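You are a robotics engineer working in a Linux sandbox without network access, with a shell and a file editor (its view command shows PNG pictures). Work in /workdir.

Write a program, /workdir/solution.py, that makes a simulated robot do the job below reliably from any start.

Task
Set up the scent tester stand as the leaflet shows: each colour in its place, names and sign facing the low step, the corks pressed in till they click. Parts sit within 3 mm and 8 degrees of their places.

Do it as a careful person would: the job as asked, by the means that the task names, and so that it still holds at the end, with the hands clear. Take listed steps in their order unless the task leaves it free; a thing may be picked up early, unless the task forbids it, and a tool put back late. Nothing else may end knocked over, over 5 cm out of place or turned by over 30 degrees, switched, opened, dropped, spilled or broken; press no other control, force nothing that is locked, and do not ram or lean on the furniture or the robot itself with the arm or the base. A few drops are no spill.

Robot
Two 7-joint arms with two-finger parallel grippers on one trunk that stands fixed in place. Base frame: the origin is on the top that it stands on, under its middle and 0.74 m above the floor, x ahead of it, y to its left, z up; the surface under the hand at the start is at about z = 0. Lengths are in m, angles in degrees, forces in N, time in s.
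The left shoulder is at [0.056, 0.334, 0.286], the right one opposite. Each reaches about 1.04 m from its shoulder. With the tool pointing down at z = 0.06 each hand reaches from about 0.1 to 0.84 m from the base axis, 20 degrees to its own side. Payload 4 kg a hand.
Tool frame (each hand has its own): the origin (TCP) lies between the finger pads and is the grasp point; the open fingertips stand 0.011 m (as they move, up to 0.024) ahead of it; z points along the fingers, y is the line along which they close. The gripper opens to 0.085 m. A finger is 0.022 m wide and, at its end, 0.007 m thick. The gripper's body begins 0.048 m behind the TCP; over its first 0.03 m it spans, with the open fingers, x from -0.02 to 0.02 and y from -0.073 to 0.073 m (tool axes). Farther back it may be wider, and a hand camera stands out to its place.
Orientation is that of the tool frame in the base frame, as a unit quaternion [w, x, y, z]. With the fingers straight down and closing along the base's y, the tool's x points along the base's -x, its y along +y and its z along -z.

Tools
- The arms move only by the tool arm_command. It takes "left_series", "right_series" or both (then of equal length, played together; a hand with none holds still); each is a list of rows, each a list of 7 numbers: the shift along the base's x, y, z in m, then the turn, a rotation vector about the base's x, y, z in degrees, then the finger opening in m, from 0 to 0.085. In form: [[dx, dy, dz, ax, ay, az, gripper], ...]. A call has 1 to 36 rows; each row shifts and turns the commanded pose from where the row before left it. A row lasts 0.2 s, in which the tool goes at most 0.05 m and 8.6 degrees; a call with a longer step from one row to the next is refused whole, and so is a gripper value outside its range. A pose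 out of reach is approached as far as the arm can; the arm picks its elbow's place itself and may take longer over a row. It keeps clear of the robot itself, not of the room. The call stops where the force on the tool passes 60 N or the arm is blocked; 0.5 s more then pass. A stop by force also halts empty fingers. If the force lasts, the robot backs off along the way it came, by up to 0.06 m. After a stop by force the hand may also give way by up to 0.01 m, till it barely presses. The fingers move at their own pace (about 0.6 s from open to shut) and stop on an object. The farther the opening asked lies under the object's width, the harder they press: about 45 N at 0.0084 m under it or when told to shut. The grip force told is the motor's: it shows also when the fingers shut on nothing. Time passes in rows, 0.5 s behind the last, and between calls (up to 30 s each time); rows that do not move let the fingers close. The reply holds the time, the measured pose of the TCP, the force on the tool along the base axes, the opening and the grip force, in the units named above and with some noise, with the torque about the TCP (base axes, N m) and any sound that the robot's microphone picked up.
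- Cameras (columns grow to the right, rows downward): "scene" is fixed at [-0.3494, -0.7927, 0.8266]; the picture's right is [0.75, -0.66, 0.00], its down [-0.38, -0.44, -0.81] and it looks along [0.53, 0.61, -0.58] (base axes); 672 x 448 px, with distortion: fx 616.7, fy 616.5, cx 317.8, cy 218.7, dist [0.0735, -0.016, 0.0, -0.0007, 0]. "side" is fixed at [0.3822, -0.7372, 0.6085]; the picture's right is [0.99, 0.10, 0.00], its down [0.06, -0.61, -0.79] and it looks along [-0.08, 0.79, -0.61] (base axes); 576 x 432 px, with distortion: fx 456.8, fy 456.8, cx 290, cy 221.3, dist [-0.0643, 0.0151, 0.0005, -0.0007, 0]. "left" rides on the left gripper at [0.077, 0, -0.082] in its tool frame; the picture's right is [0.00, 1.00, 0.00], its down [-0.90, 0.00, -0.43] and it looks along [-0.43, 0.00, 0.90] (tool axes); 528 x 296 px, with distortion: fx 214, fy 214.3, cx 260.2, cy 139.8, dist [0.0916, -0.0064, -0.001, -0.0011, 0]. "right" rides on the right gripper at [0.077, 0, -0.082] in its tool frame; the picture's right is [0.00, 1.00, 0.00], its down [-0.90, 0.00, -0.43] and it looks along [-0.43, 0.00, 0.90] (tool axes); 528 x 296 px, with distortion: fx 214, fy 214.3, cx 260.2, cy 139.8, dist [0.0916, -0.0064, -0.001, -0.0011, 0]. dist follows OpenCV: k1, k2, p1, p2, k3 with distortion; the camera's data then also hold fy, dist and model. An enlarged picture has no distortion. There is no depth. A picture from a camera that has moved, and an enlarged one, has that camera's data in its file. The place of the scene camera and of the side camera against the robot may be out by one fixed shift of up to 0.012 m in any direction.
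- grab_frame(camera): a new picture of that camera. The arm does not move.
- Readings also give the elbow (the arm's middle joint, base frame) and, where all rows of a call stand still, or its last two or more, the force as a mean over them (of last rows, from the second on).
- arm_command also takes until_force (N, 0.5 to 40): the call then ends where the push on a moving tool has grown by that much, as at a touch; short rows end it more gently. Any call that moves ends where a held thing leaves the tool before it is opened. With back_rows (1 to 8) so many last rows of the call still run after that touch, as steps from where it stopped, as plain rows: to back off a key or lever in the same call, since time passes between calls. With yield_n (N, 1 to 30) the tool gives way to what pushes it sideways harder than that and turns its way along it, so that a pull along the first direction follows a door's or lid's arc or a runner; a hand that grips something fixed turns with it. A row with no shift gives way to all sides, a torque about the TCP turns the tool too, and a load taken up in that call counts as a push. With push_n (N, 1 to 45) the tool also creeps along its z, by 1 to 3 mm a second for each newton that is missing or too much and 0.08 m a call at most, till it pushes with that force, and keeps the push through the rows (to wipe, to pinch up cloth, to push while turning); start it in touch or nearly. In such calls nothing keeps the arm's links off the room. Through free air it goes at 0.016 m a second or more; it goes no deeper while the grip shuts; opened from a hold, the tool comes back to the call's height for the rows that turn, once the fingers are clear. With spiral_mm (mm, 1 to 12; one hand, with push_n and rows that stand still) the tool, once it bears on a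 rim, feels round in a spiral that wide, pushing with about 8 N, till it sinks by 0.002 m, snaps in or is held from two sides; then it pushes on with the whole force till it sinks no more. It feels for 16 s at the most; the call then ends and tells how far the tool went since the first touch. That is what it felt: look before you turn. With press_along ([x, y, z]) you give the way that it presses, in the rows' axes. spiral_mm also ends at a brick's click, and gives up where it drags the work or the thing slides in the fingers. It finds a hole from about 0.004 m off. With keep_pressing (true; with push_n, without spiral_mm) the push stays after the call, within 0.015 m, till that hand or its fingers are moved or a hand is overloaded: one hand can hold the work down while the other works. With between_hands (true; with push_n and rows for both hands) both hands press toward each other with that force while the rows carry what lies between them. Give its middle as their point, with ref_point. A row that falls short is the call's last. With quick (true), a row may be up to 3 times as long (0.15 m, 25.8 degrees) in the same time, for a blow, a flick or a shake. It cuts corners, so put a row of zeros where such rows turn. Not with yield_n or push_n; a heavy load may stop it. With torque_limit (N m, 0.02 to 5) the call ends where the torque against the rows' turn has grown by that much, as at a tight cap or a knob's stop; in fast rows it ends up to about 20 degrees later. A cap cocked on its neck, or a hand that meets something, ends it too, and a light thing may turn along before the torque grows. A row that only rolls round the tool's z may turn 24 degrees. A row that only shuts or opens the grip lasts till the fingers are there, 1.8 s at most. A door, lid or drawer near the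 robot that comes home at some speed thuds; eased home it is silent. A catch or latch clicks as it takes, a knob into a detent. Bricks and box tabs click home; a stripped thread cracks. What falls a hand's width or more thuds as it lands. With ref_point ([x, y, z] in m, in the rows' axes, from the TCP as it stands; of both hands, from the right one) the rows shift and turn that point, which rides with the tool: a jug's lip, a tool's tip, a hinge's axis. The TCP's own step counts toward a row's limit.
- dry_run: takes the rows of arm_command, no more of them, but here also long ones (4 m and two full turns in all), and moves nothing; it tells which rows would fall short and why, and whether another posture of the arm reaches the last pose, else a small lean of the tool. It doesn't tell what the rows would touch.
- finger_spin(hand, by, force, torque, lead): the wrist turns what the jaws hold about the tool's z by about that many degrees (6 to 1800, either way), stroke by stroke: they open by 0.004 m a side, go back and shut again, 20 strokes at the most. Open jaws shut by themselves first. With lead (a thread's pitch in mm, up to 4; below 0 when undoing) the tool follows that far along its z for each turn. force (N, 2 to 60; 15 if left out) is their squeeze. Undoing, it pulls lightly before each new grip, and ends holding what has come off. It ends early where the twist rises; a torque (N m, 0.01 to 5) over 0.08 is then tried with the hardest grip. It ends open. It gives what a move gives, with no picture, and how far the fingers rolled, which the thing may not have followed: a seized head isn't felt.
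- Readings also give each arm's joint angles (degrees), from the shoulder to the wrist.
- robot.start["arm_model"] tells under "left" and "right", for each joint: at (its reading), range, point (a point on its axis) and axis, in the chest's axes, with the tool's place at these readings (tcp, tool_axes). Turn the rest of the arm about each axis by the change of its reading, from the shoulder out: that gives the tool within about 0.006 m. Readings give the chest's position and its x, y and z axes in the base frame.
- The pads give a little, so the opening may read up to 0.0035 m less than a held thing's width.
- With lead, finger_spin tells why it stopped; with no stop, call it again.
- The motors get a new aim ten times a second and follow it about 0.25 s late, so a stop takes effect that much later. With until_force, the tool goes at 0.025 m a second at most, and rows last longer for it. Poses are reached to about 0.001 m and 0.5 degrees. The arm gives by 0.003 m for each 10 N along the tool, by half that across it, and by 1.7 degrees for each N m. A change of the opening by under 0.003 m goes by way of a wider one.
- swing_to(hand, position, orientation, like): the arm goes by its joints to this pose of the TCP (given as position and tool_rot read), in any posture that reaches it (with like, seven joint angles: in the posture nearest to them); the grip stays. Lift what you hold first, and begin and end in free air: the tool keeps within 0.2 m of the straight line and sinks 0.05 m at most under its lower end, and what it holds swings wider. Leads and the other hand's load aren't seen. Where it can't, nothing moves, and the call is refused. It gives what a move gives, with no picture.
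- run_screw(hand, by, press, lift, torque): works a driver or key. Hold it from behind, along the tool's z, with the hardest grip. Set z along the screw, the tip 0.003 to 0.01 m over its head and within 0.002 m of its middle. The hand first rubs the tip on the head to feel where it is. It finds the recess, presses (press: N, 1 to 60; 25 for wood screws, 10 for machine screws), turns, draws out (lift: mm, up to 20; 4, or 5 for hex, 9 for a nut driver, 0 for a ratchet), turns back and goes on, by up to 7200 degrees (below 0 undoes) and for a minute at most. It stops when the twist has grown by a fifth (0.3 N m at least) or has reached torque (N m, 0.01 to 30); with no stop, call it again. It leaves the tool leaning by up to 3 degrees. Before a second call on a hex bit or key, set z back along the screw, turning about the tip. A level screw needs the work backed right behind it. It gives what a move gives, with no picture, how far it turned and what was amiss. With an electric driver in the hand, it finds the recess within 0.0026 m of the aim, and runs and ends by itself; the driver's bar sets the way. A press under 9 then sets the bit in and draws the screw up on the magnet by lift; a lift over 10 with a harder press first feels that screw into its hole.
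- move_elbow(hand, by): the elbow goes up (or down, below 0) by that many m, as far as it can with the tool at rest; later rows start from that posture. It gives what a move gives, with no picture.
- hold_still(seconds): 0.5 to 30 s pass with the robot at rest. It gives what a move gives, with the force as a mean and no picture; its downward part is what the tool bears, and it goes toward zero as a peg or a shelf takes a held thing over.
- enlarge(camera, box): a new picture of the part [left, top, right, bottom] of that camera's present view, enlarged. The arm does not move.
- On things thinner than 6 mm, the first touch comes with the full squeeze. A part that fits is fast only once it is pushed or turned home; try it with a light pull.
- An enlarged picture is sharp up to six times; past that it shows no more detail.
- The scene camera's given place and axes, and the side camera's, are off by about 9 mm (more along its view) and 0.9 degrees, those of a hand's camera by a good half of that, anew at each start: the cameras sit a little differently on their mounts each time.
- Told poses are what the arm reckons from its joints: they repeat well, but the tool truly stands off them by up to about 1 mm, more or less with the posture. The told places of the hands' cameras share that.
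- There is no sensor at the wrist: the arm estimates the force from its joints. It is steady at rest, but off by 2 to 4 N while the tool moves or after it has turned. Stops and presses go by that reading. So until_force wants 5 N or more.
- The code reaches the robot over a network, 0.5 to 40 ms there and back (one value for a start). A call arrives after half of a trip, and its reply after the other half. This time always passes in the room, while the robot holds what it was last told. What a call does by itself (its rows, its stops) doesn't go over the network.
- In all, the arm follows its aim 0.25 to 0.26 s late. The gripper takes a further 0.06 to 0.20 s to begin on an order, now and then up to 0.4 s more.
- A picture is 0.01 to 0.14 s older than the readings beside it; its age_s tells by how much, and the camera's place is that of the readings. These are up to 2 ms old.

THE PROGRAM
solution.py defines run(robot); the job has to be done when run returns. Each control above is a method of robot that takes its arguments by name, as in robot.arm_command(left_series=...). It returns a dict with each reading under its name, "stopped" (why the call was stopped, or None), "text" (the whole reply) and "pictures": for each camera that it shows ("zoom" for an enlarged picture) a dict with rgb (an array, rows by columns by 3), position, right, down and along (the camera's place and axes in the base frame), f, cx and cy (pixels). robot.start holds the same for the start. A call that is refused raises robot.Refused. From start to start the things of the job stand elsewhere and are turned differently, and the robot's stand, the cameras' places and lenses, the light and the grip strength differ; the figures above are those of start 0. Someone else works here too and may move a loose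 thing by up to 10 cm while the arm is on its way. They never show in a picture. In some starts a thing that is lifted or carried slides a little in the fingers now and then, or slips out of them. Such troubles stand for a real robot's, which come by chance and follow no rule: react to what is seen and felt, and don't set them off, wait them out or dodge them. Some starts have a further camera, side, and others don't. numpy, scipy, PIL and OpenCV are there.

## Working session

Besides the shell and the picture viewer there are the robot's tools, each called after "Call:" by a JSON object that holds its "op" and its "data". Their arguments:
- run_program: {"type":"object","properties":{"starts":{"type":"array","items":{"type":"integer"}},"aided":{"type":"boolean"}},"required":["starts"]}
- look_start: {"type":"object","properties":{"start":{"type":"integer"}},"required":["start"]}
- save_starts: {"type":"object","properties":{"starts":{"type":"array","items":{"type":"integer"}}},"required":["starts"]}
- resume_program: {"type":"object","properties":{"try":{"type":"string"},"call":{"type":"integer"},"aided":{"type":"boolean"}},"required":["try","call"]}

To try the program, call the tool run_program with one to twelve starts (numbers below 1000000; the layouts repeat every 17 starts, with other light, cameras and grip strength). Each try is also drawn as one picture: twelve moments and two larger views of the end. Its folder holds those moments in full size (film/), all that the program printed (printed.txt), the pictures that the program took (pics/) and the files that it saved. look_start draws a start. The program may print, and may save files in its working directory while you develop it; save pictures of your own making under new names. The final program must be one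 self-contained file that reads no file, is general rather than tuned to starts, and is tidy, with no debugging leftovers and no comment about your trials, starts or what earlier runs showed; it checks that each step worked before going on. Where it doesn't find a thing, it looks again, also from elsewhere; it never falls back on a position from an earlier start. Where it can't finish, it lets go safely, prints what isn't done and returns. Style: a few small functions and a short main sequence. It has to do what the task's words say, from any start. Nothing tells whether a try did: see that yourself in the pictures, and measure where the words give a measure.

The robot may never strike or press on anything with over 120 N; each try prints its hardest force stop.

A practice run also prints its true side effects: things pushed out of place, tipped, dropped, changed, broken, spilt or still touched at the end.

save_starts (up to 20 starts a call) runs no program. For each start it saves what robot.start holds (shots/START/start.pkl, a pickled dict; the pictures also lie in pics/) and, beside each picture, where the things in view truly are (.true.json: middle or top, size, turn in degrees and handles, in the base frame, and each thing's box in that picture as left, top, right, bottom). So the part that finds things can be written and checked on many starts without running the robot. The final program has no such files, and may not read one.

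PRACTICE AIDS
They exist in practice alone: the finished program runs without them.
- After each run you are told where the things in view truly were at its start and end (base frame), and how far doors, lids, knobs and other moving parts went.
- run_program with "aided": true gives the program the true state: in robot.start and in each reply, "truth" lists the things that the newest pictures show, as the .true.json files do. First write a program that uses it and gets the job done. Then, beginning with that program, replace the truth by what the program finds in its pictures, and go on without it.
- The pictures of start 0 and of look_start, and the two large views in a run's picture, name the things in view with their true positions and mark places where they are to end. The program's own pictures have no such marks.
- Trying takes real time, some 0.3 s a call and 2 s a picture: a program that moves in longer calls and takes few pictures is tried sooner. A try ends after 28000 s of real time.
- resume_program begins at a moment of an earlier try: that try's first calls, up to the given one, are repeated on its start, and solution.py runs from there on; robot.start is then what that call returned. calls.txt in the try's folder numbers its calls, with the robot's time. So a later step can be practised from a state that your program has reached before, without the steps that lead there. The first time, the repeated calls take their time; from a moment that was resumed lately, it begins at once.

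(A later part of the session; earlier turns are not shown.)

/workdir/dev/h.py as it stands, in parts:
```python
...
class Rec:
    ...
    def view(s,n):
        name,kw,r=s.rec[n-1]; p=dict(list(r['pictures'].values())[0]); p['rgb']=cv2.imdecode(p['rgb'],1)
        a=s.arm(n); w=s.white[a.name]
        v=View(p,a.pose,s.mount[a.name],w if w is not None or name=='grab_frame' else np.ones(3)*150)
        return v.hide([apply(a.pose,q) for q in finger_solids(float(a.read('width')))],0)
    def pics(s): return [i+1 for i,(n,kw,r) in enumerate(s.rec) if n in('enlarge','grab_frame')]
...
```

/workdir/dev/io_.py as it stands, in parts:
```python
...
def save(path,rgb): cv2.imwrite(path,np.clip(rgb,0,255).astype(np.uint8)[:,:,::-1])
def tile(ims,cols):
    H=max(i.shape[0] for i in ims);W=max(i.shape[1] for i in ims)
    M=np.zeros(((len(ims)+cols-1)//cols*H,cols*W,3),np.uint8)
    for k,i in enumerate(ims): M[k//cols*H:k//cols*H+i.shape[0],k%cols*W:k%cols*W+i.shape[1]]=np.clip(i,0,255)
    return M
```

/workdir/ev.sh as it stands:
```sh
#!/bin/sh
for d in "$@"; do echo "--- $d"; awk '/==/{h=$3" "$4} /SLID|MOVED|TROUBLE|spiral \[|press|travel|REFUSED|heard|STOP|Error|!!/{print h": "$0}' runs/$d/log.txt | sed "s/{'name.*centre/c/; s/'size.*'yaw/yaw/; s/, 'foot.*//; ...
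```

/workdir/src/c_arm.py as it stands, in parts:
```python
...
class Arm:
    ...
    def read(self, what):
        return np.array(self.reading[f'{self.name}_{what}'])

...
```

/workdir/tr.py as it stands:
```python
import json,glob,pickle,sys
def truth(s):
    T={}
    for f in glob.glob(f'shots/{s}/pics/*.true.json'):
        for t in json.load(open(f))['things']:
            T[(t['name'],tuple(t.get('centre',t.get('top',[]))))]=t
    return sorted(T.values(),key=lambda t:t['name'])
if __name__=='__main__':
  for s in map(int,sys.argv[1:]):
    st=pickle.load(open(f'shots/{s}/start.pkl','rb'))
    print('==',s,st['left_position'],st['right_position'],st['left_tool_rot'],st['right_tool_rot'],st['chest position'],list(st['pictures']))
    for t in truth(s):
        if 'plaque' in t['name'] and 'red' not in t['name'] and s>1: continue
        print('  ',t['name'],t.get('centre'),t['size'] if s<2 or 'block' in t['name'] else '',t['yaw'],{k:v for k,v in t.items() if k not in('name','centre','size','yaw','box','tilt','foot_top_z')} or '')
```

View /workdir/start0/pics/000_scene.png

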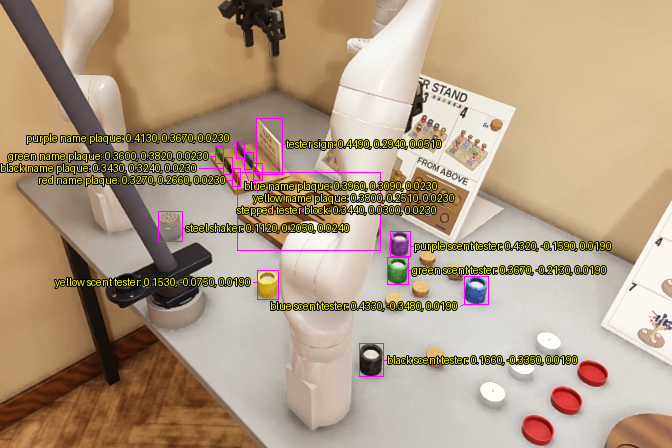

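```bash
cd /workdir && ls runs; cat dev/old/b_vision.py | sed -n '/def find_plates/,$p'; sed -n '/def colour_of/,/^def find_standing/p' dev/old/b_vision.py | head -50; head -70 runs/012_start4/log.txt | cut -c1-260; cat /tmp/t.py
```

```text
002_start1
003_start1
004_start0
005_start0
005_start11
005_start5
006_start0
007_start0
008_start0
009_start1
009_start11
009_start13
009_start2
009_start3
009_start6
009_start8
009_start9
010_start1
011_start1
012_start0
012_start10
012_start12
012_start14
012_start15
012_start2
012_start3
012_start4
012_start5
012_start7
def find_plates(mosaic, rack):
    """The sign, and the plaques told apart by their colours, in the full rack."""
    top = line((-0.02, 0, 0.032), (0.02, 0, 0.032), 0.002)[:, :3]
    distances = [colour_distances(mosaic.colours(apply(rack @ slot, top))) for slot in RACK_SLOTS]
    slots = linear_sum_assignment([[row[colour] for row in distances] for colour in PLAN])[1]
    return [Part('sign', None, rack @ RACK_SIGN)] + [
        Part('plaque', colour, rack @ RACK_SLOTS[slot]) for colour, slot in zip(PLAN, slots)]
def colour_of(samples):
    distances = colour_distances(samples)
    return min(distances, key=distances.get)


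def peaks(scores, least):
    cells = np.argwhere((scores == ndimage.maximum_filter(scores, 11)) & (scores > least))
    return sorted(((scores[i, j], *GRID[i, j]) for i, j in cells), reverse=True)


def find_standing(mosaic):
28 calib left [ 0.1578  3.2357 12.0203 -0.8346 -0.1586  0.0955 -0.1674 -9.8632  0.3558] 0.9764414135151891 [ 381.14   95.83    0.   -173.64]
55 calib right [-1.8098 -3.1566  2.4663  0.2081 -0.2277 -0.2201  0.0717  0.057  -0.228 ] 0.9944410129709698 [ 381.07   95.76    0.   -173.87]
55 rack [390.42 367.06   0.   -84.5 ] 0.901743264659271 leaflet [535.9   81.59   0.   -89.93]
55 stock [('jar', 'yellow', 100, -188), ('jar', 'red', 212, -64), ('jar', 'purple', 432, -132), ('jar', 'blue', 592, -282), ('jar', 'green', 284, -268), ('jar', 'black', 144, 6), ('cork', None, 126, -130), ('cork', None, 292, -88), ('cork', None, 502, -218), (
55 == plaque red
55   plan right 0.8 grip [  -0.      0.    -46.09   -0.      0.   -180.  ] yaw 95
59   seen [ 0.29  0.24 -0.    0.    0.    0.76] 0.68 | T [-0.3 -0.2  0. ] 0
69   in hand [ 2.59 -0.87 -0.48  0.   -0.02 -0.  ] 1.0 block [ 0.43  0.04 -0.05] 0.92 | T [-1.7  0.2 -0.6] 1
71   stop [ 0.62  0.32  0.19  0.11  0.12 -0.23] []
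75   check [ 0.43 -0.26  1.24  0.    0.    0.  ] 0.87 [] | T [-1.   0.8  1.2] 0
75 == plaque blue
75   plan left 6.7 grip [  -0.      0.    -46.09   -0.      0.   -180.  ] yaw 95
82   seen [ 0.49 -0.62 -0.    0.    0.    0.43] 0.96 | T [-1.2  0.5  0. ] 0
93   in hand [ 1.85 -0.71 -0.15 -0.    0.29  0.  ] 1.0 block [-0.25  0.1   0.29] 0.98 | T [-2.   0.3 -1. ] 0
95   stop [ 0.4   0.41  0.89  0.24 -0.1   0.3 ] []
99   check [-0.34  0.08  3.43  0.    0.    0.  ] 0.62 [] | T [0.4 0.  3.4] 0
99 == plaque green
99   plan left 0.2 grip [  -0.      0.    -46.09   -0.      0.   -180.  ] yaw 95
104   seen [ 0.39 -1.19 -0.    0.    0.    0.47] 0.95 | T [-1.2  0.   0. ] 0
114   in hand [ 2.16 -0.65 -0.79  0.   -0.29  0.  ] 0.89 block [-0.05 -0.25 -0.02] 0.98 | T [-1.7  0.9 -1.1] 0
116   stop [ 0.41  0.28  0.09  0.11  0.12 -0.18] []
120   check [-0.45 -0.09  3.84  0.    0.   -0.  ] 0.73 [] | T [-0.1  0.6  3.8] 0
120 == plaque yellow
120   plan left 4.4 grip [  -0.      0.    -46.09   -0.      0.   -180.  ] yaw 95
124   seen [ 0.34 -1.08 -0.    0.    0.    0.58] 0.86 | T [-0.9 -0.1  0. ] 0
134   in hand [ 1.69 -0.43 -1.03 -0.   -0.24  0.  ] 0.99 block [-0.03 -0.06  0.01] 1.0 | T [-1.6  0.1 -0.5] 0
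136   stop [ 0.31  0.25 -0.31 -0.12  0.11 -0.06] []
140   check [ 0.98 -0.35 -0.74  0.    0.    0.  ] 0.93 [] | T [-1.1  0.9 -0.7] 0
140 == plaque black
140   plan left 0.3 grip [  -0.      0.    -46.09   -0.      0.   -180.  ] yaw 95
144   seen [ 0.66 -1.88 -0.    0.    0.    0.71] 0.96 | T [-1.1 -0.   0. ] 0
155   in hand [ 2.29 -0.55 -3.82 -0.   -0.18 -0.  ] 0.92 block [-0.17  0.69  0.04] 0.95 | T [-1.8  0.2 -0.9] 0
155   SLID [-0.5  0.1 -2.9] 0 -174.0
157   stop [ 0.64 -0.09  0.1  -0.11 -0.01 -0.02] []
161   check [ 1.19  0.18 -1.16  0.    0.   -0.  ] 0.7 [] | T [-1.5  0.1 -1.2] 0
161 == plaque purple
161   plan left 4.4 grip [  -0.      0.    -46.09   -0.      0.   -180.  ] yaw 95
166   seen [ 0.22 -2.66 -0.    0.    0.    0.5 ] 0.97 | T [-1.   0.3  0. ] 0
176   in hand [ 1.9  -0.61 -0.61 -0.    0.1   0.  ] 0.99 block [-0.19 -0.82  0.02] 0.91 | T [-1.8  0.6 -0.8] 1
178   stop [ 0.36  0.18  0.49  0.01 -0.11 -0.23] []
182   check [ 1.2   0.2  -0.62  0.    0.   -0.  ] 0.73 [] | T [-1.4  0.5 -0.6] 0
182 == jar red
182   plan left 0.3 grip [  0.    0.  -40.7   0.    0.    0. ] yaw -30
187   seen [-0.15 -1.02  0.    0.    0.    0.  ] 0.94 | T [-0.1 -0.   0. ] 0
191   MOVED red scent tester [0.212, -0.065, 0.019] -123.0 0 -> [0.238, -0.103, 0.019] -150.0 90
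191   #191 arm_com l  t=303.0 p=[0.2121, -0.0649, 0.1007] F=[0.4, 0.1, -0.3] w=0.0 g=16.1 STOP stopped in row 10 (left hand): the held thing left the tool; the commanded pose is now the measured one 
191 TROUBLE stopped in row 10 (left hand): the held thing left the tool; the commanded pose is now the measured one {'name': 'red scent tester', 'centre': [0.238, -0.103, 0.019], 'size': [0.038, 0.038, 0.038], 'yaw': -150.0, 'tilt': 90, 'foot_top_z': [-0.004, 
203 stock [('jar', 'yellow', 102, -190), ('jar', 'red', 146, 4), ('jar', 'green', 284, -268), ('jar', 'purple', 432, -132), ('cork', None, 294, -88), ('cork', None, 304, -192), ('cork', None, 130, -130), ('cork', None, 426, -234), ('cork', None, 504, -218)]
203 == jar red
203   plan left 2.2 grip [  0.    0.  -40.7   0.    0.    0. ] yaw 0
207   seen [-0.96  2.58  0.    0.    0.    0.  ] 0.76 | T [-93.  109.6   0. ] 90
213   SLID [  93.3 -109.2  -60.3] 90 -150.0
217   in hand [ 0.35  1.04 -1.17  0.    0.57  0.  ] 0.75 block [ 0.62  0.73 -0.09] 0.96 | T [239.9 167.4  69.9] 90
217   SLID [-240.6 -166.5  -71.1] 90 -150.0
219   stop [-0.27  0.62 -0.5  -0.25 -0.03  0.16] []
223   check [-0.02 -1.05 -1.02  0.    0.    0.  ] 0.81 [] | T [239.8 166.9  35. ] 90
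223 == jar blue
223   plan right 2.1 grip [  0.    0.  -40.7   0.    0.    0. ] yaw 0
230   seen [-0.76  0.58  0.    0.    0.    0.  ] 0.95 | T [-0.8  0.6  0. ] 0
241   in hand [ 1.15  0.79 -0.78  0.    0.06 -0.  ] 0.95 block [-0.32 -0.21 -0.26] 0.96 | T [-1.2  0.3 -0.6] 0
243   stop [ 0.12  0.13 -9.8   0.1   0.06 -0.1 ] []
244   #244 arm_com r {'push_n': 10, 'spiral_mm': 4, 'press_along': [0, 0, -1]} t=393.1 p=[0.4171, 0.0547, 0.0759] F=[-1.0, -1.2, -1.3] w=0.0376 g=20.3 STOP stopped in row 3 (right hand): it sank and bears again, or is held from two sides; the commanded pose is
244   spiral [-0.96  1.15  0.8   0.    0.   -0.42] [] stopped in row 3 (right hand): it sank and bears again, or is held from two sides; the commanded pose is now the measured one
248   check [-0.7  -0.64 -0.56  0.    0.   -0.  ] 0.94 [] | T [-0.9  0.8 -0.6] 0
248 == jar green
248   plan left 2.1 grip [  0.    0.  -40.7   0.    0.    0. ] yaw -75
256   seen [ 0.67 -0.94  0.    0.    0.    0.  ] 0.93 | T [-0.3  0.1  0. ] 0
266   in hand [-0.69 -0.67 -0.27  0.    0.59 -0.  ] 0.86 block [ 0.21 -0.42  0.3 ] 0.9 | T [-1.   0.3 -1.2] 0
268   stop [ 0.09  0.28  0.6   0.1  -0.05  0.12] []
272   check [ 0.67  0.12 -0.79  0.    0.    0.  ] 0.99 [] | T [-0.9  0.5 -0.8] 0
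exec(open('/workdir/dev/h.py').read())
big=pickle.load(open('/tmp/big.pkl','rb')); out={}
for s in map(int,sys.argv[1:]):
    R=Rec(f'009_start{s}'); V=survey_views(f'009_start{s}'); b=Bench(R); b.block,b.rack,b.leaflet=big[s]
    print('=====',s)
    b.loose=find_plates(Mosaic(V),b.rack); take_stock(b,V); out[s]=b.loose
    b.arm=b.arms[0]; note0=note; notes=[]
    def note(*a): notes.append(a)
    for key in [(k,c) for k in('plaque','jar','cork') for c in PLAN]+[('sign',None),('shaker',None)]:
        t=time.time(); p=min([p for p in b.loose if p.kind==key[0] and p.colour in(key[1],None)],key=lambda p:gap(p.pose,b.arm.ready))
        try:
            pl=b.plan(p,b.block@SEATS[key]); b.arm=pl.arm
            lean=round(np.degrees(np.arccos(-pl.grip[2,2])))
            if pl.cost>6 or lean: print(key,xyy(p.pose)[:2],pl.arm.name,round(pl.cost,1),'lean',lean,round(time.time()-t,1))
        except Trouble as e: print(key,xyy(p.pose),e,'!!!!!!')
        b.loose=[o for o in b.loose if o is not p]; b.seated.append(key)
    note=note0
```

```bash
cd /workdir && cat > /tmp/v.py <<'E'
exec(open('/workdir/dev/h.py').read())
ims=[]
for run,ns in (('012_start2',[399]),('012_start3',[107,289]),('012_start4',[191,280,387]),('012_start15',[176,302,534])):
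    R=Rec(run); ps=R.pics()
    for n in ns:
        nxt=[p for p in ps if p>n][:3]
        print(run,n,nxt,[l[:230] for l in R.log.split('\n') if l.startswith(f'{n} ') and 'MOVED' in l])
        ims+=[R.view(p).rgb.astype(np.uint8) for p in nxt[1:]]
save(tile(ims,3),'/tmp/a.png')
E
python3 /tmp/v.py; cat dev/io_.py
```

```text
012_start2 399 [402, 408, 411] []
012_start3 107 [110, 116, 119] []
012_start3 289 [292, 298, 301] ['289   MOVED green scent tester [0.194, -0.158, 0.079] 60.0 0 -> [0.344, -0.093, 0.019] 107.0 90']
012_start4 191 [194, 200, 203] ['191   MOVED red scent tester [0.212, -0.065, 0.019] -123.0 0 -> [0.238, -0.103, 0.019] -150.0 90']
012_start4 280 [283, 292, 298] ['280   MOVED yellow scent tester [0.1, -0.19, 0.019] 97.0 0 -> [0.097, -0.194, 0.019] 93.0 0']
012_start4 387 [390, 396, 399] []
012_start15 176 [179, 185, 188] []
012_start15 302 [305, 311, 314] ['302   MOVED yellow scent tester [0.145, -0.22, 0.079] -24.0 0 -> [0.225, -0.156, 0.019] -68.0 90']
012_start15 534 [537, 543, 546] []
import json,glob,cv2,numpy as np,os
def load(path):
    path=path[:-4] if path.endswith('.png') else path
    d=json.load(open(path+'.json'))
    d={k:(np.array(v) if isinstance(v,list) else v) for k,v in d.items()}
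    d['rgb']=cv2.imread(path+'.png')[:,:,::-1].copy()
    return d
def pics(run,suffix=''):
    return [p for p in sorted(glob.glob(f'runs/{run}/pics/*{suffix}.png')) if '/000_' not in p]
def save(path,rgb): cv2.imwrite(path,np.clip(rgb,0,255).astype(np.uint8)[:,:,::-1])
def tile(ims,cols):
    H=max(i.shape[0] for i in ims);W=max(i.shape[1] for i in ims)
    M=np.zeros(((len(ims)+cols-1)//cols*H,cols*W,3),np.uint8)
    for k,i in enumerate(ims): M[k//cols*H:k//cols*H+i.shape[0],k%cols*W:k%cols*W+i.shape[1]]=np.clip(i,0,255)
    return MTraceback (most recent call last):
  File "/tmp/v.py", line 9, in <module>
    save(tile(ims,3),'/tmp/a.png')
    ~~~~^^^^^^^^^^^^^^^^^^^^^^^^^^
  File "/workdir/dev/io_.py", line 10, in save
    def save(path,rgb): cv2.imwrite(path,np.clip(rgb,0,255).astype(np.uint8)[:,:,::-1])
                                         ~~~~~~~^^^^^^^^^^^
    return _wrapfunc(a, 'clip', a_min, a_max, out=out, **kwargs)
    return _wrapit(obj, method, *args, **kwds)
    result = getattr(arr, method)(*args, **kwds)
    return um.clip(a, min, max, out=out, **kwargs)
           ~~~~~~~^^^^^^^^^^^^^^^^^^^^^^^^^^^^^^^^
numpy._core._exceptions._UFuncNoLoopError: ufunc 'clip' did not contain a loop with signature matching types (dtype('<U10'), dtype('int64'), dtype('int64')) -> None
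```

```bash
cd /workdir && sed -i "s#save(tile(ims,3),'/tmp/a.png')#save('/tmp/a.png',tile(ims,4))#" /tmp/v.py && python3 /tmp/v.py >/dev/null
```

```text
(no output)
```

View /tmp/a.png

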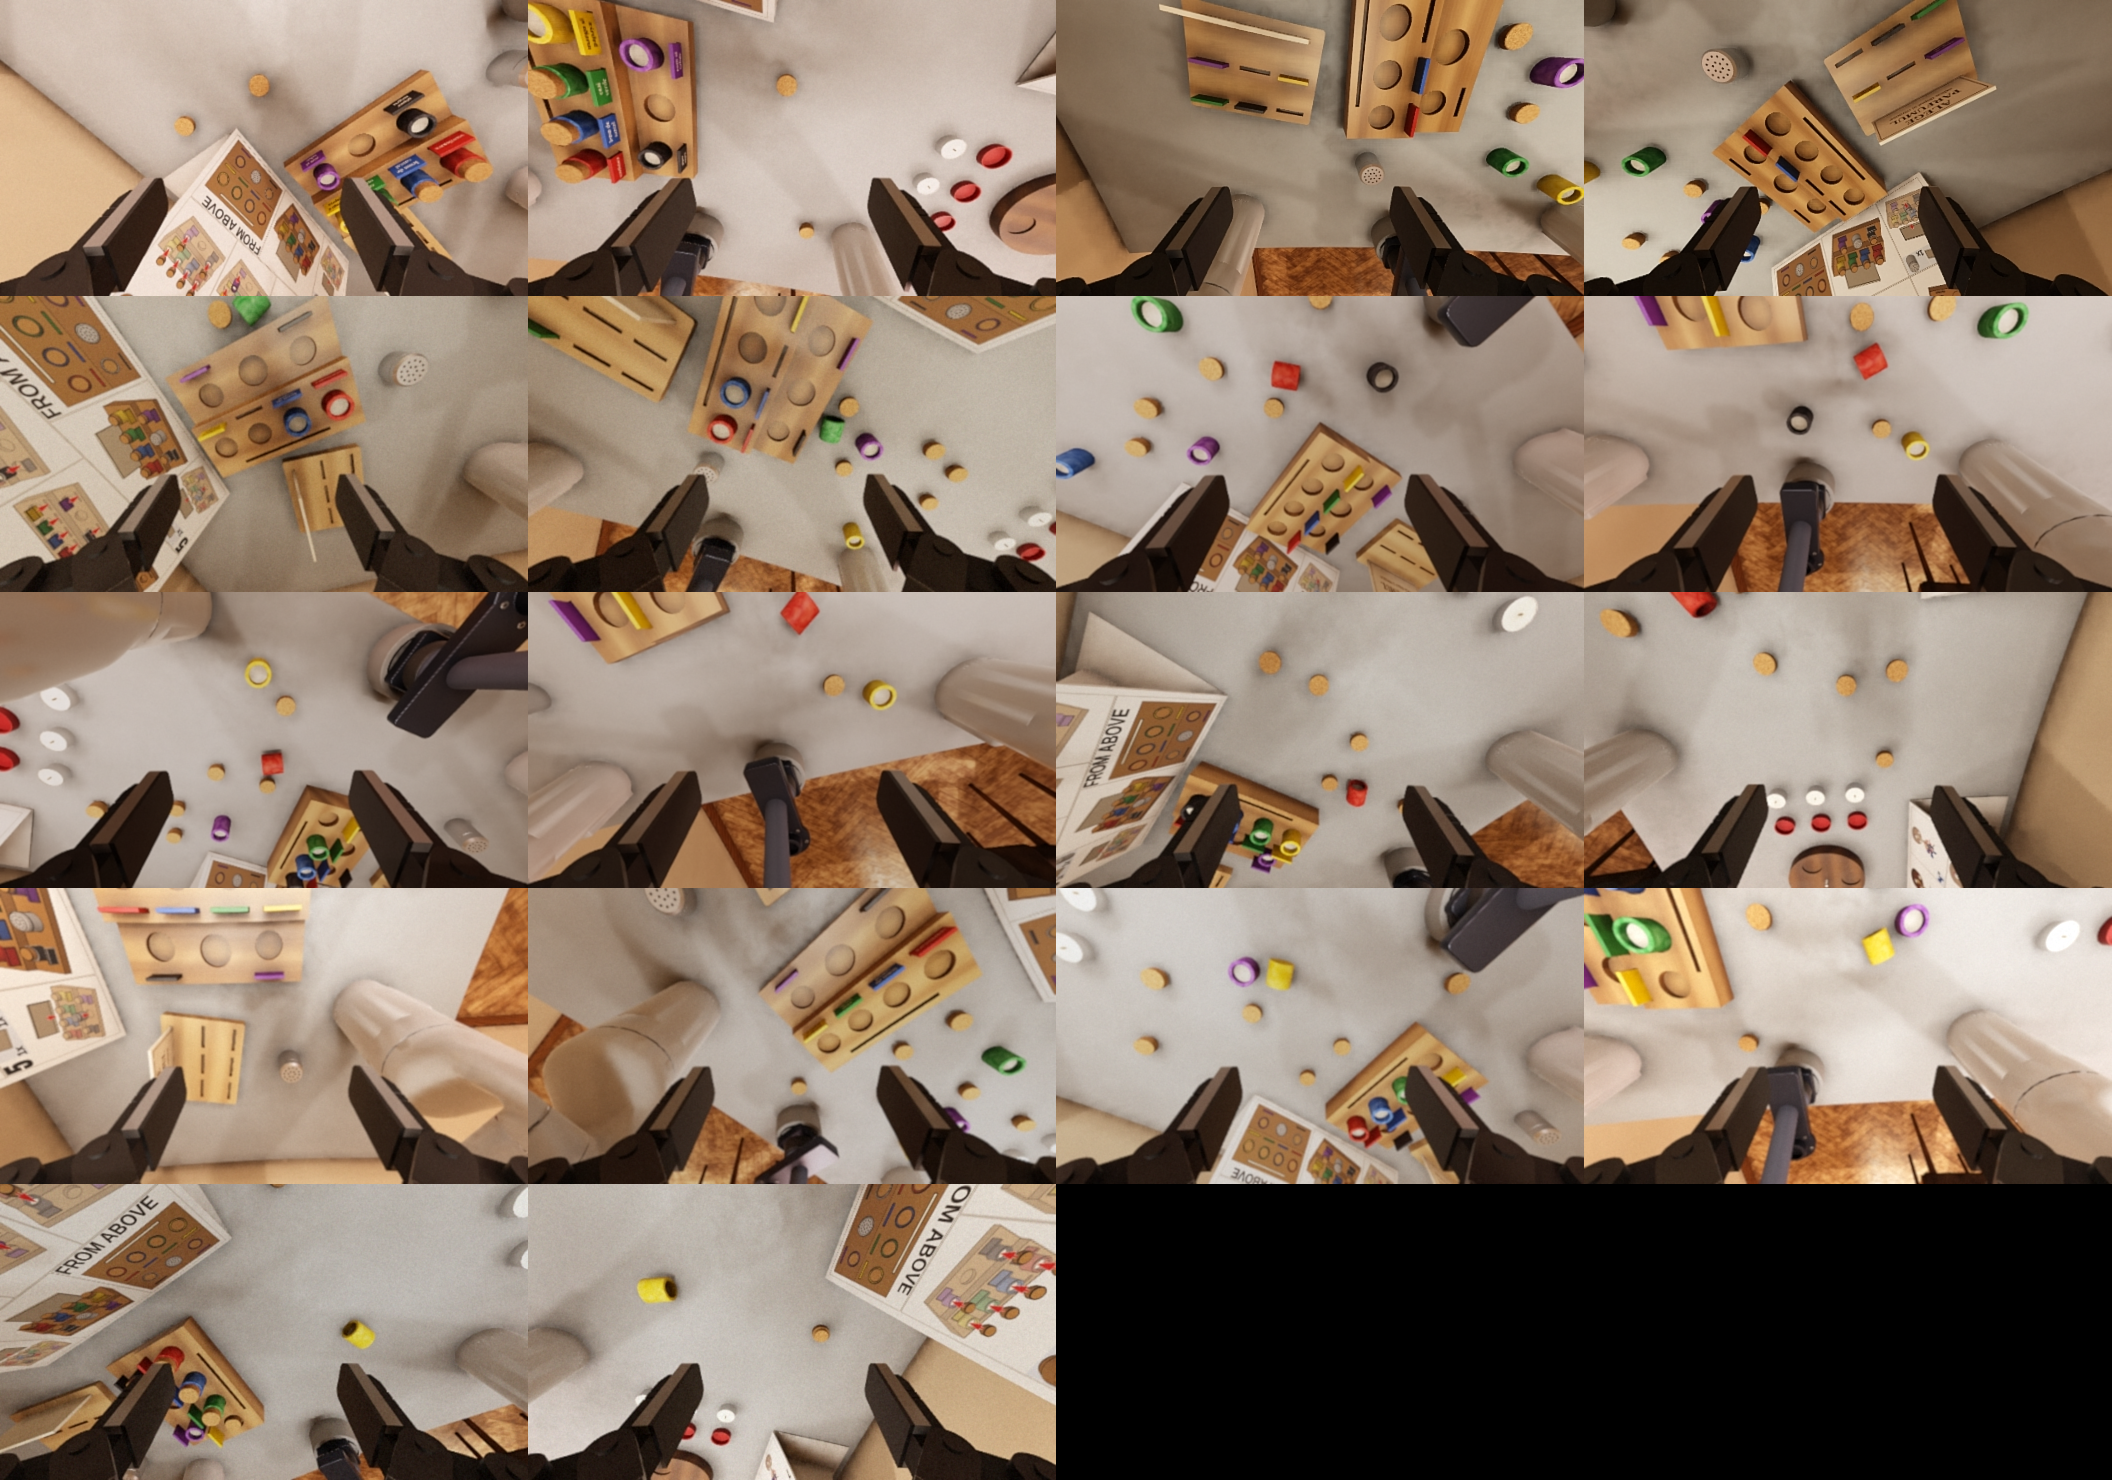

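```bash
cd /workdir && for d in runs/011* runs/012*; do awk '/==/{h=$3" "$4} /  stop |spiral \[|press \[/{print h": "$0}' $d/log.txt; done | sed 's/; the commanded pose.*//; s/stopped in row [0-9]* ([a-z]* hand)://' > /tmp/stops.txt; grep -E "spiral|press" /tmp/stops.txt | cut -c1-200; grep -c . /tmp/stops.txt; grep "^cork.*stop" /tmp/stops.txt | awk -F'[][]' '{split($2,a," "); print a[3], $4}' | sort -n | tr '\n' ';'; echo; grep -h -i "pop" runs/01[12]*/log.txt | cut -c1-300; grep -h -o "'heard': '[^']*'" runs/01[12]*/full.txt | sort | uniq -c
```

```text
jar green: 236   spiral [-1.83  2.56 -6.3   0.97  1.31 -1.05] []  it sank and bears again, or is held from two sides
jar purple: 295   spiral [-1.    1.65  0.1   0.   -0.    0.08] []  it sank and bears again, or is held from two sides
plaque blue: 94   spiral [-0.81 -2.61  0.69 -1.03  0.32 -0.1 ] []  it sank and bears again, or is held from two sides
plaque yellow: 140   spiral [-1.47 -2.87  0.89 -1.45  0.1   0.01] []  it sank and bears again, or is held from two sides
plaque black: 162   spiral [-1.99 -2.52  0.79 -0.85  0.63  0.1 ] []  it sank and bears again, or is held from two sides
jar green: 252   spiral [-4.21  3.25 -8.63  1.22  0.44 -2.48] []  it sank and bears again, or is held from two sides
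cork black: 425   spiral [-2.58 -3.29 -0.17 -1.06 -0.23 -2.55] ['snap'] chest axes: [[1.0, 0.0, 0.0001], [0.0, 1.0, 0.0], [-0.0001, 0.0, 1.0]]
cork black: 458   spiral [ -1.2    3.41 -18.78  -0.56   0.41  -0.04] [] chest axes: [[1.0, 0.0, 0.0001], [0.0, 1.0, 0.0], [-0.0001, 0.0, 1.0]]
cork black: 459   press [ -1.58   3.75 -15.78  -0.51   0.26   0.07] []
sign None: 531   spiral [-0.26 -3.08  1.19 -0.67 -0.28 -0.65] [] chest axes: [[1.0, 0.0, 0.0001], [0.0, 1.0, 0.0], [-0.0001, 0.0, 1.0]]
cork yellow: 494   press [ 0.28  0.01 15.12  0.2   0.16 -0.12] []
plaque red: 72   spiral [-1.88  3.33  0.89  1.95  0.69  0.27] []  it sank and bears again, or is held from two sides
cork green: 468   press [ 3.09  0.21 14.47  0.    0.07 -0.1 ] []
sign None: 552   spiral [ 2.09 -0.2  -3.11 -0.    0.11 -0.04] [] chest axes: [[1.0, 0.0, 0.0001], [0.0, 1.0, 0.0], [-0.0001, 0.0, 1.0]]
jar blue: 244   spiral [-0.96  1.15  0.8   0.    0.   -0.42] []  it sank and bears again, or is held from two sides
cork black: 497   press [ 0.02 -0.08 14.72  0.1  -0.05  0.29] []
221
-19.18 ;-5.58 'snap';-2.08 'snap';-0.56 'snap';-0.48 'snap';-0.38 'snap';-0.3 'snap';-0.28 'snap';-0.28 'snap';-0.28 'snap';-0.18 'snap';-0.18 'snap';-0.18 'snap';-0.18 'snap';-0.18 'snap';-0.08 'snap';-0.08 'snap';-0.08 'snap';-0.08 'snap';-0.08 'snap';-0.08 'snap';-0.08 'snap';0.02 'snap';0.02 'snap';0.02 'snap';0.02 'snap';0.02 'snap';0.02 'snap';0.12 'snap';0.12 'snap';0.12 'snap';0.12 'snap';0.12 'snap';0.22 'snap';0.22 'snap';0.22 'snap';0.22 'snap';0.32 'snap';0.32 'snap';0.32 'snap';0.32 'snap';0.32 'snap';0.42 'snap';0.42 'snap';0.42 'snap';0.42 'snap';0.42 'snap';0.42 'snap';0.42 'snap';0.42 'snap';0.52 'snap';0.52 'snap';0.52 'snap';0.52 'snap';0.62 'snap';0.62 'snap';0.71 'snap';0.72 'snap';0.92 'snap';1.11 'snap';1.62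 'snap';5.12 ;5.12 ;5.23 ;
     60 'heard': 'snap'
      1 'heard': 'thud'
```

```bash
cd /workdir && grep -h "'heard'" runs/012_start0/full.txt runs/012_start7/full.txt | cut -c1-250; grep -n -A14 "== cork yellow" runs/012_start15/full.txt | cut -c1-220 | head -5; grep -B12 -A6 "press \[ 0.28" runs/012*/full.txt | cut -c1-250; grep -h "push_n" runs/0[01]*/full.txt | sed 's/.*STOP//' | sed 's/row [0-9]* ([a-z]* hand)//' | cut -c1-100 | sort | uniq -c
```

```text
  #334 arm_com l {'until_force': 8} t=516.1 p=[0.3877, 0.1228, 0.0997] F=[-1.4, 1.2, 1.5] w=0.0316 g=44.6 STOP stopped in row 11 (left hand): the force on the tool changed by as much as was asked; the commanded pose now l {'heard': 'snap'}
  #354 arm_com l {'until_force': 8} t=544.5 p=[0.3871, 0.0604, 0.0998] F=[-0.3, 0.2, 3.6] w=0.032 g=45.1 STOP stopped in row 11 (left hand): the force on the tool changed by as much as was asked; the commanded pose now l {'heard': 'snap'}
  #374 arm_com l {'until_force': 8} t=570.5 p=[0.3876, -0.0018, 0.0996] F=[-1.8, -0.8, 0.8] w=0.032 g=44.6 STOP stopped in row 11 (left hand): the force on the tool changed by as much as was asked; the commanded pose now l {'heard': 'snap'}
  #394 arm_com l {'until_force': 8} t=597.6 p=[0.3873, -0.0635, 0.1002] F=[1.0, 1.7, 1.3] w=0.032 g=45.0 STOP stopped in row 11 (left hand): the force on the tool changed by as much as was asked; the commanded pose now l {'heard': 'snap'}
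  #418 arm_com r {'until_force': 8} t=633.2 p=[0.3038, 0.1069, 0.0757] F=[0.8, -0.4, 1.0] w=0.032 g=44.8 STOP stopped in row 11 (right hand): the force on the tool changed by as much as was asked; the commanded pose now  {'heard': 'snap'}
  #440 arm_com r {'until_force': 8} t=663.9 p=[0.3071, -0.0449, 0.0777] F=[1.3, 1.0, 2.0] w=0.032 g=44.9 STOP stopped in row 11 (right hand): the force on the tool changed by as much as was asked; the commanded pose now  {'heard': 'snap'}
  #332 arm_com l {'until_force': 8} t=490.7 p=[0.3824, 0.224, 0.0993] F=[0.0, 0.6, 0.5] w=0.0319 g=39.5 STOP stopped in row 11 (left hand): the force on the tool changed by as much as was asked; the commanded pose now l {'heard': 'snap'}
  #353 arm_com l {'until_force': 8} t=518.3 p=[0.3808, 0.1615, 0.0995] F=[-0.4, 0.6, 1.3] w=0.0319 g=40.4 STOP stopped in row 11 (left hand): the force on the tool changed by as much as was asked; the commanded pose now l {'heard': 'snap'}
  #373 arm_com l {'until_force': 8} t=546.7 p=[0.3785, 0.0993, 0.0998] F=[-0.7, -0.1, 0.4] w=0.0319 g=39.9 STOP stopped in row 11 (left hand): the force on the tool changed by as much as was asked; the commanded pose now l {'heard': 'snap'}
  #397 arm_com r {'until_force': 8} t=583.6 p=[0.3759, 0.037, 0.0999] F=[-0.6, -0.3, 2.2] w=0.0313 g=39.8 STOP stopped in row 11 (right hand): the force on the tool changed by as much as was asked; the commanded pose now  {'heard': 'snap'}
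  #418 arm_com r {'until_force': 8} t=610.8 p=[0.2989, 0.2116, 0.0751] F=[-0.1, -0.6, 1.3] w=0.0313 g=39.6 STOP stopped in row 11 (right hand): the force on the tool changed by as much as was asked; the commanded pose now  {'heard': 'snap'}
  #442 arm_com l {'until_force': 8} t=646.5 p=[0.2923, 0.0559, 0.0752] F=[0.0, 0.4, 0.6] w=0.0316 g=40.0 STOP stopped in row 11 (left hand): the force on the tool changed by as much as was asked; the commanded pose now l {'heard': 'snap'}
586:== cork yellow
587-  plan right 0.1 grip [  0.     0.   -32.82   0.     0.     0.  ] yaw 105
588-  #477 arm_com r  t=767.2 p=[0.2573, 0.1324, 0.1598] F=[-1.9, 1.4, 0.2] w=0.0437 g=0.1  {'head pan, tilt': [-3.0, 68.8]}
589-  #478 swing_t r  t=768.5 p=[0.3233, 0.0707, 0.1845] F=[-1.2, 0.6, 0.1] w=0.0437 g=0.0  {'head pan, tilt': [-3.0, 68.8]}
590-  #479 swing_t r  t=770.1 p=[0.3724, -0.0019, 0.092] F=[-0.8, 0.3, 1.3] w=0.0437 g=0.0  {'head pan, tilt': [-3.0, 68.8]}
runs/012_start15/full.txt-  #485 arm_com r  t=778.9 p=[0.3714, -0.0015, 0.0935] F=[-1.2, -0.6, -3.2] w=0.0316 g=36.4  {'head pan, tilt': [-3.0, 68.8]}
runs/012_start15/full.txt-  #486 hold_st r {'seconds': 0.5} t=779.9 p=[0.3715, -0.0015, 0.0932] F=[-1.2, -0.4, -3.2] w=0.0316 g=35.9  {'head pan, tilt': [-3.0, 68.8]}
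runs/012_start15/full.txt-  #487 enlarge r {'box': [185, 138, 327, 217]}  
runs/012_start15/full.txt-  #488 swing_t r  t=782.0 p=[0.1956, 0.1347, 0.16] F=[-0.7, -0.1, -1.2] w=0.0316 g=35.3  {'head pan, tilt': [-3.0, 68.8]}
runs/012_start15/full.txt-  #489 arm_com r {'until_force': 10} t=783.5 p=[0.1952, 0.1345, 0.1346] F=[0.9, -0.5, 0.5] w=0.0316 g=35.9  {'head pan, tilt': [-3.0, 68.8]}
runs/012_start15/full.txt-  #490 hold_st r {'seconds': 0.5} t=784.6 p=[0.1954, 0.1347, 0.1352] F=[0.6, 0.1, 0.0] w=0.0316 g=36.0  {'head pan, tilt': [-3.0, 68.8]}
runs/012_start15/full.txt-  #491 enlarge r {'box': [44, 2, 471, 241]}  
runs/012_start15/full.txt-  in hand [ 0.85 -1.29  1.31  0.   -5.43  0.  ] 0.87 block [-0.03  0.02 -0.  ] 0.92 
runs/012_start15/full.txt-  #492 arm_com r {'until_force': 10} t=786.0 p=[0.1953, 0.1346, 0.1147] F=[-1.0, 0.7, -0.6] w=0.0316 g=35.6  {'head pan, tilt': [-3.0, 68.8]}
runs/012_start15/full.txt-  #493 arm_com r {'until_force': 8} t=788.8 p=[0.1954, 0.1347, 0.0947] F=[0.6, 0.3, -0.1] w=0.0316 g=36.1  {'head pan, tilt': [-3.0, 68.8]}
runs/012_start15/full.txt-  stop [-0.08 -0.19  5.12  0.2   0.16 -0.12] []
runs/012_start15/full.txt-  #494 arm_com r {'until_force': 18} t=791.3 p=[0.1953, 0.1351, 0.0847] F=[-0.4, -1.5, -0.4] w=0.0316 g=35.7  {'head pan, tilt': [-3.0, 68.8]}
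runs/012_start15/full.txt:  press [ 0.28  0.01 15.12  0.2   0.16 -0.12] []
runs/012_start15/full.txt-  #495 arm_com r  t=792.2 p=[0.1953, 0.1351, 0.0848] F=[0.2, -1.6, 0.0] w=0.0431 g=0.0  {'head pan, tilt': [-3.0, 68.8]}
runs/012_start15/full.txt-  #496 arm_com r  t=793.6 p=[0.1951, 0.1345, 0.1452] F=[-0.8, -1.2, -0.1] w=0.0431 g=0.1  {'head pan, tilt': [-3.0, 68.8]}
runs/012_start15/full.txt-  #497 hold_st r {'seconds': 0.5} t=794.6 p=[0.195, 0.1347, 0.1447] F=[0.5, -0.7, -0.1] w=0.0431 g=0.0  {'head pan, tilt': [-3.0, 68.8]}
runs/012_start15/full.txt-  #498 enlarge r {'box': [144, 80, 372, 208]}  
runs/012_start15/full.txt-  check [-0.54  0.5   0.13  0.    0.    0.  ] 0.35 [] 
runs/012_start15/full.txt-== cork black
      1   #425 arm_com r {'push_n': 10, 'spiral_mm': 4, 'press_along': [0, 0, -1]} t=668.2 p=[0.326, 0.0669,
      1   #458 arm_com r {'push_n': 10, 'spiral_mm': 4, 'press_along': [0, 0, -1]} t=735.6 p=[0.3325, 0.0659
      1   #531 arm_com l {'push_n': 10, 'spiral_mm': 4, 'press_along': [0, 0, -1]} t=865.0 p=[0.4356, -0.030
      1   #552 arm_com r {'push_n': 10, 'spiral_mm': 4, 'press_along': [0, 0, -1]} t=902.6 p=[0.3828, 0.1141
      8  stopped in : it sank and bears again, or is held from two sides; the commanded pose is now t {'the 
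```

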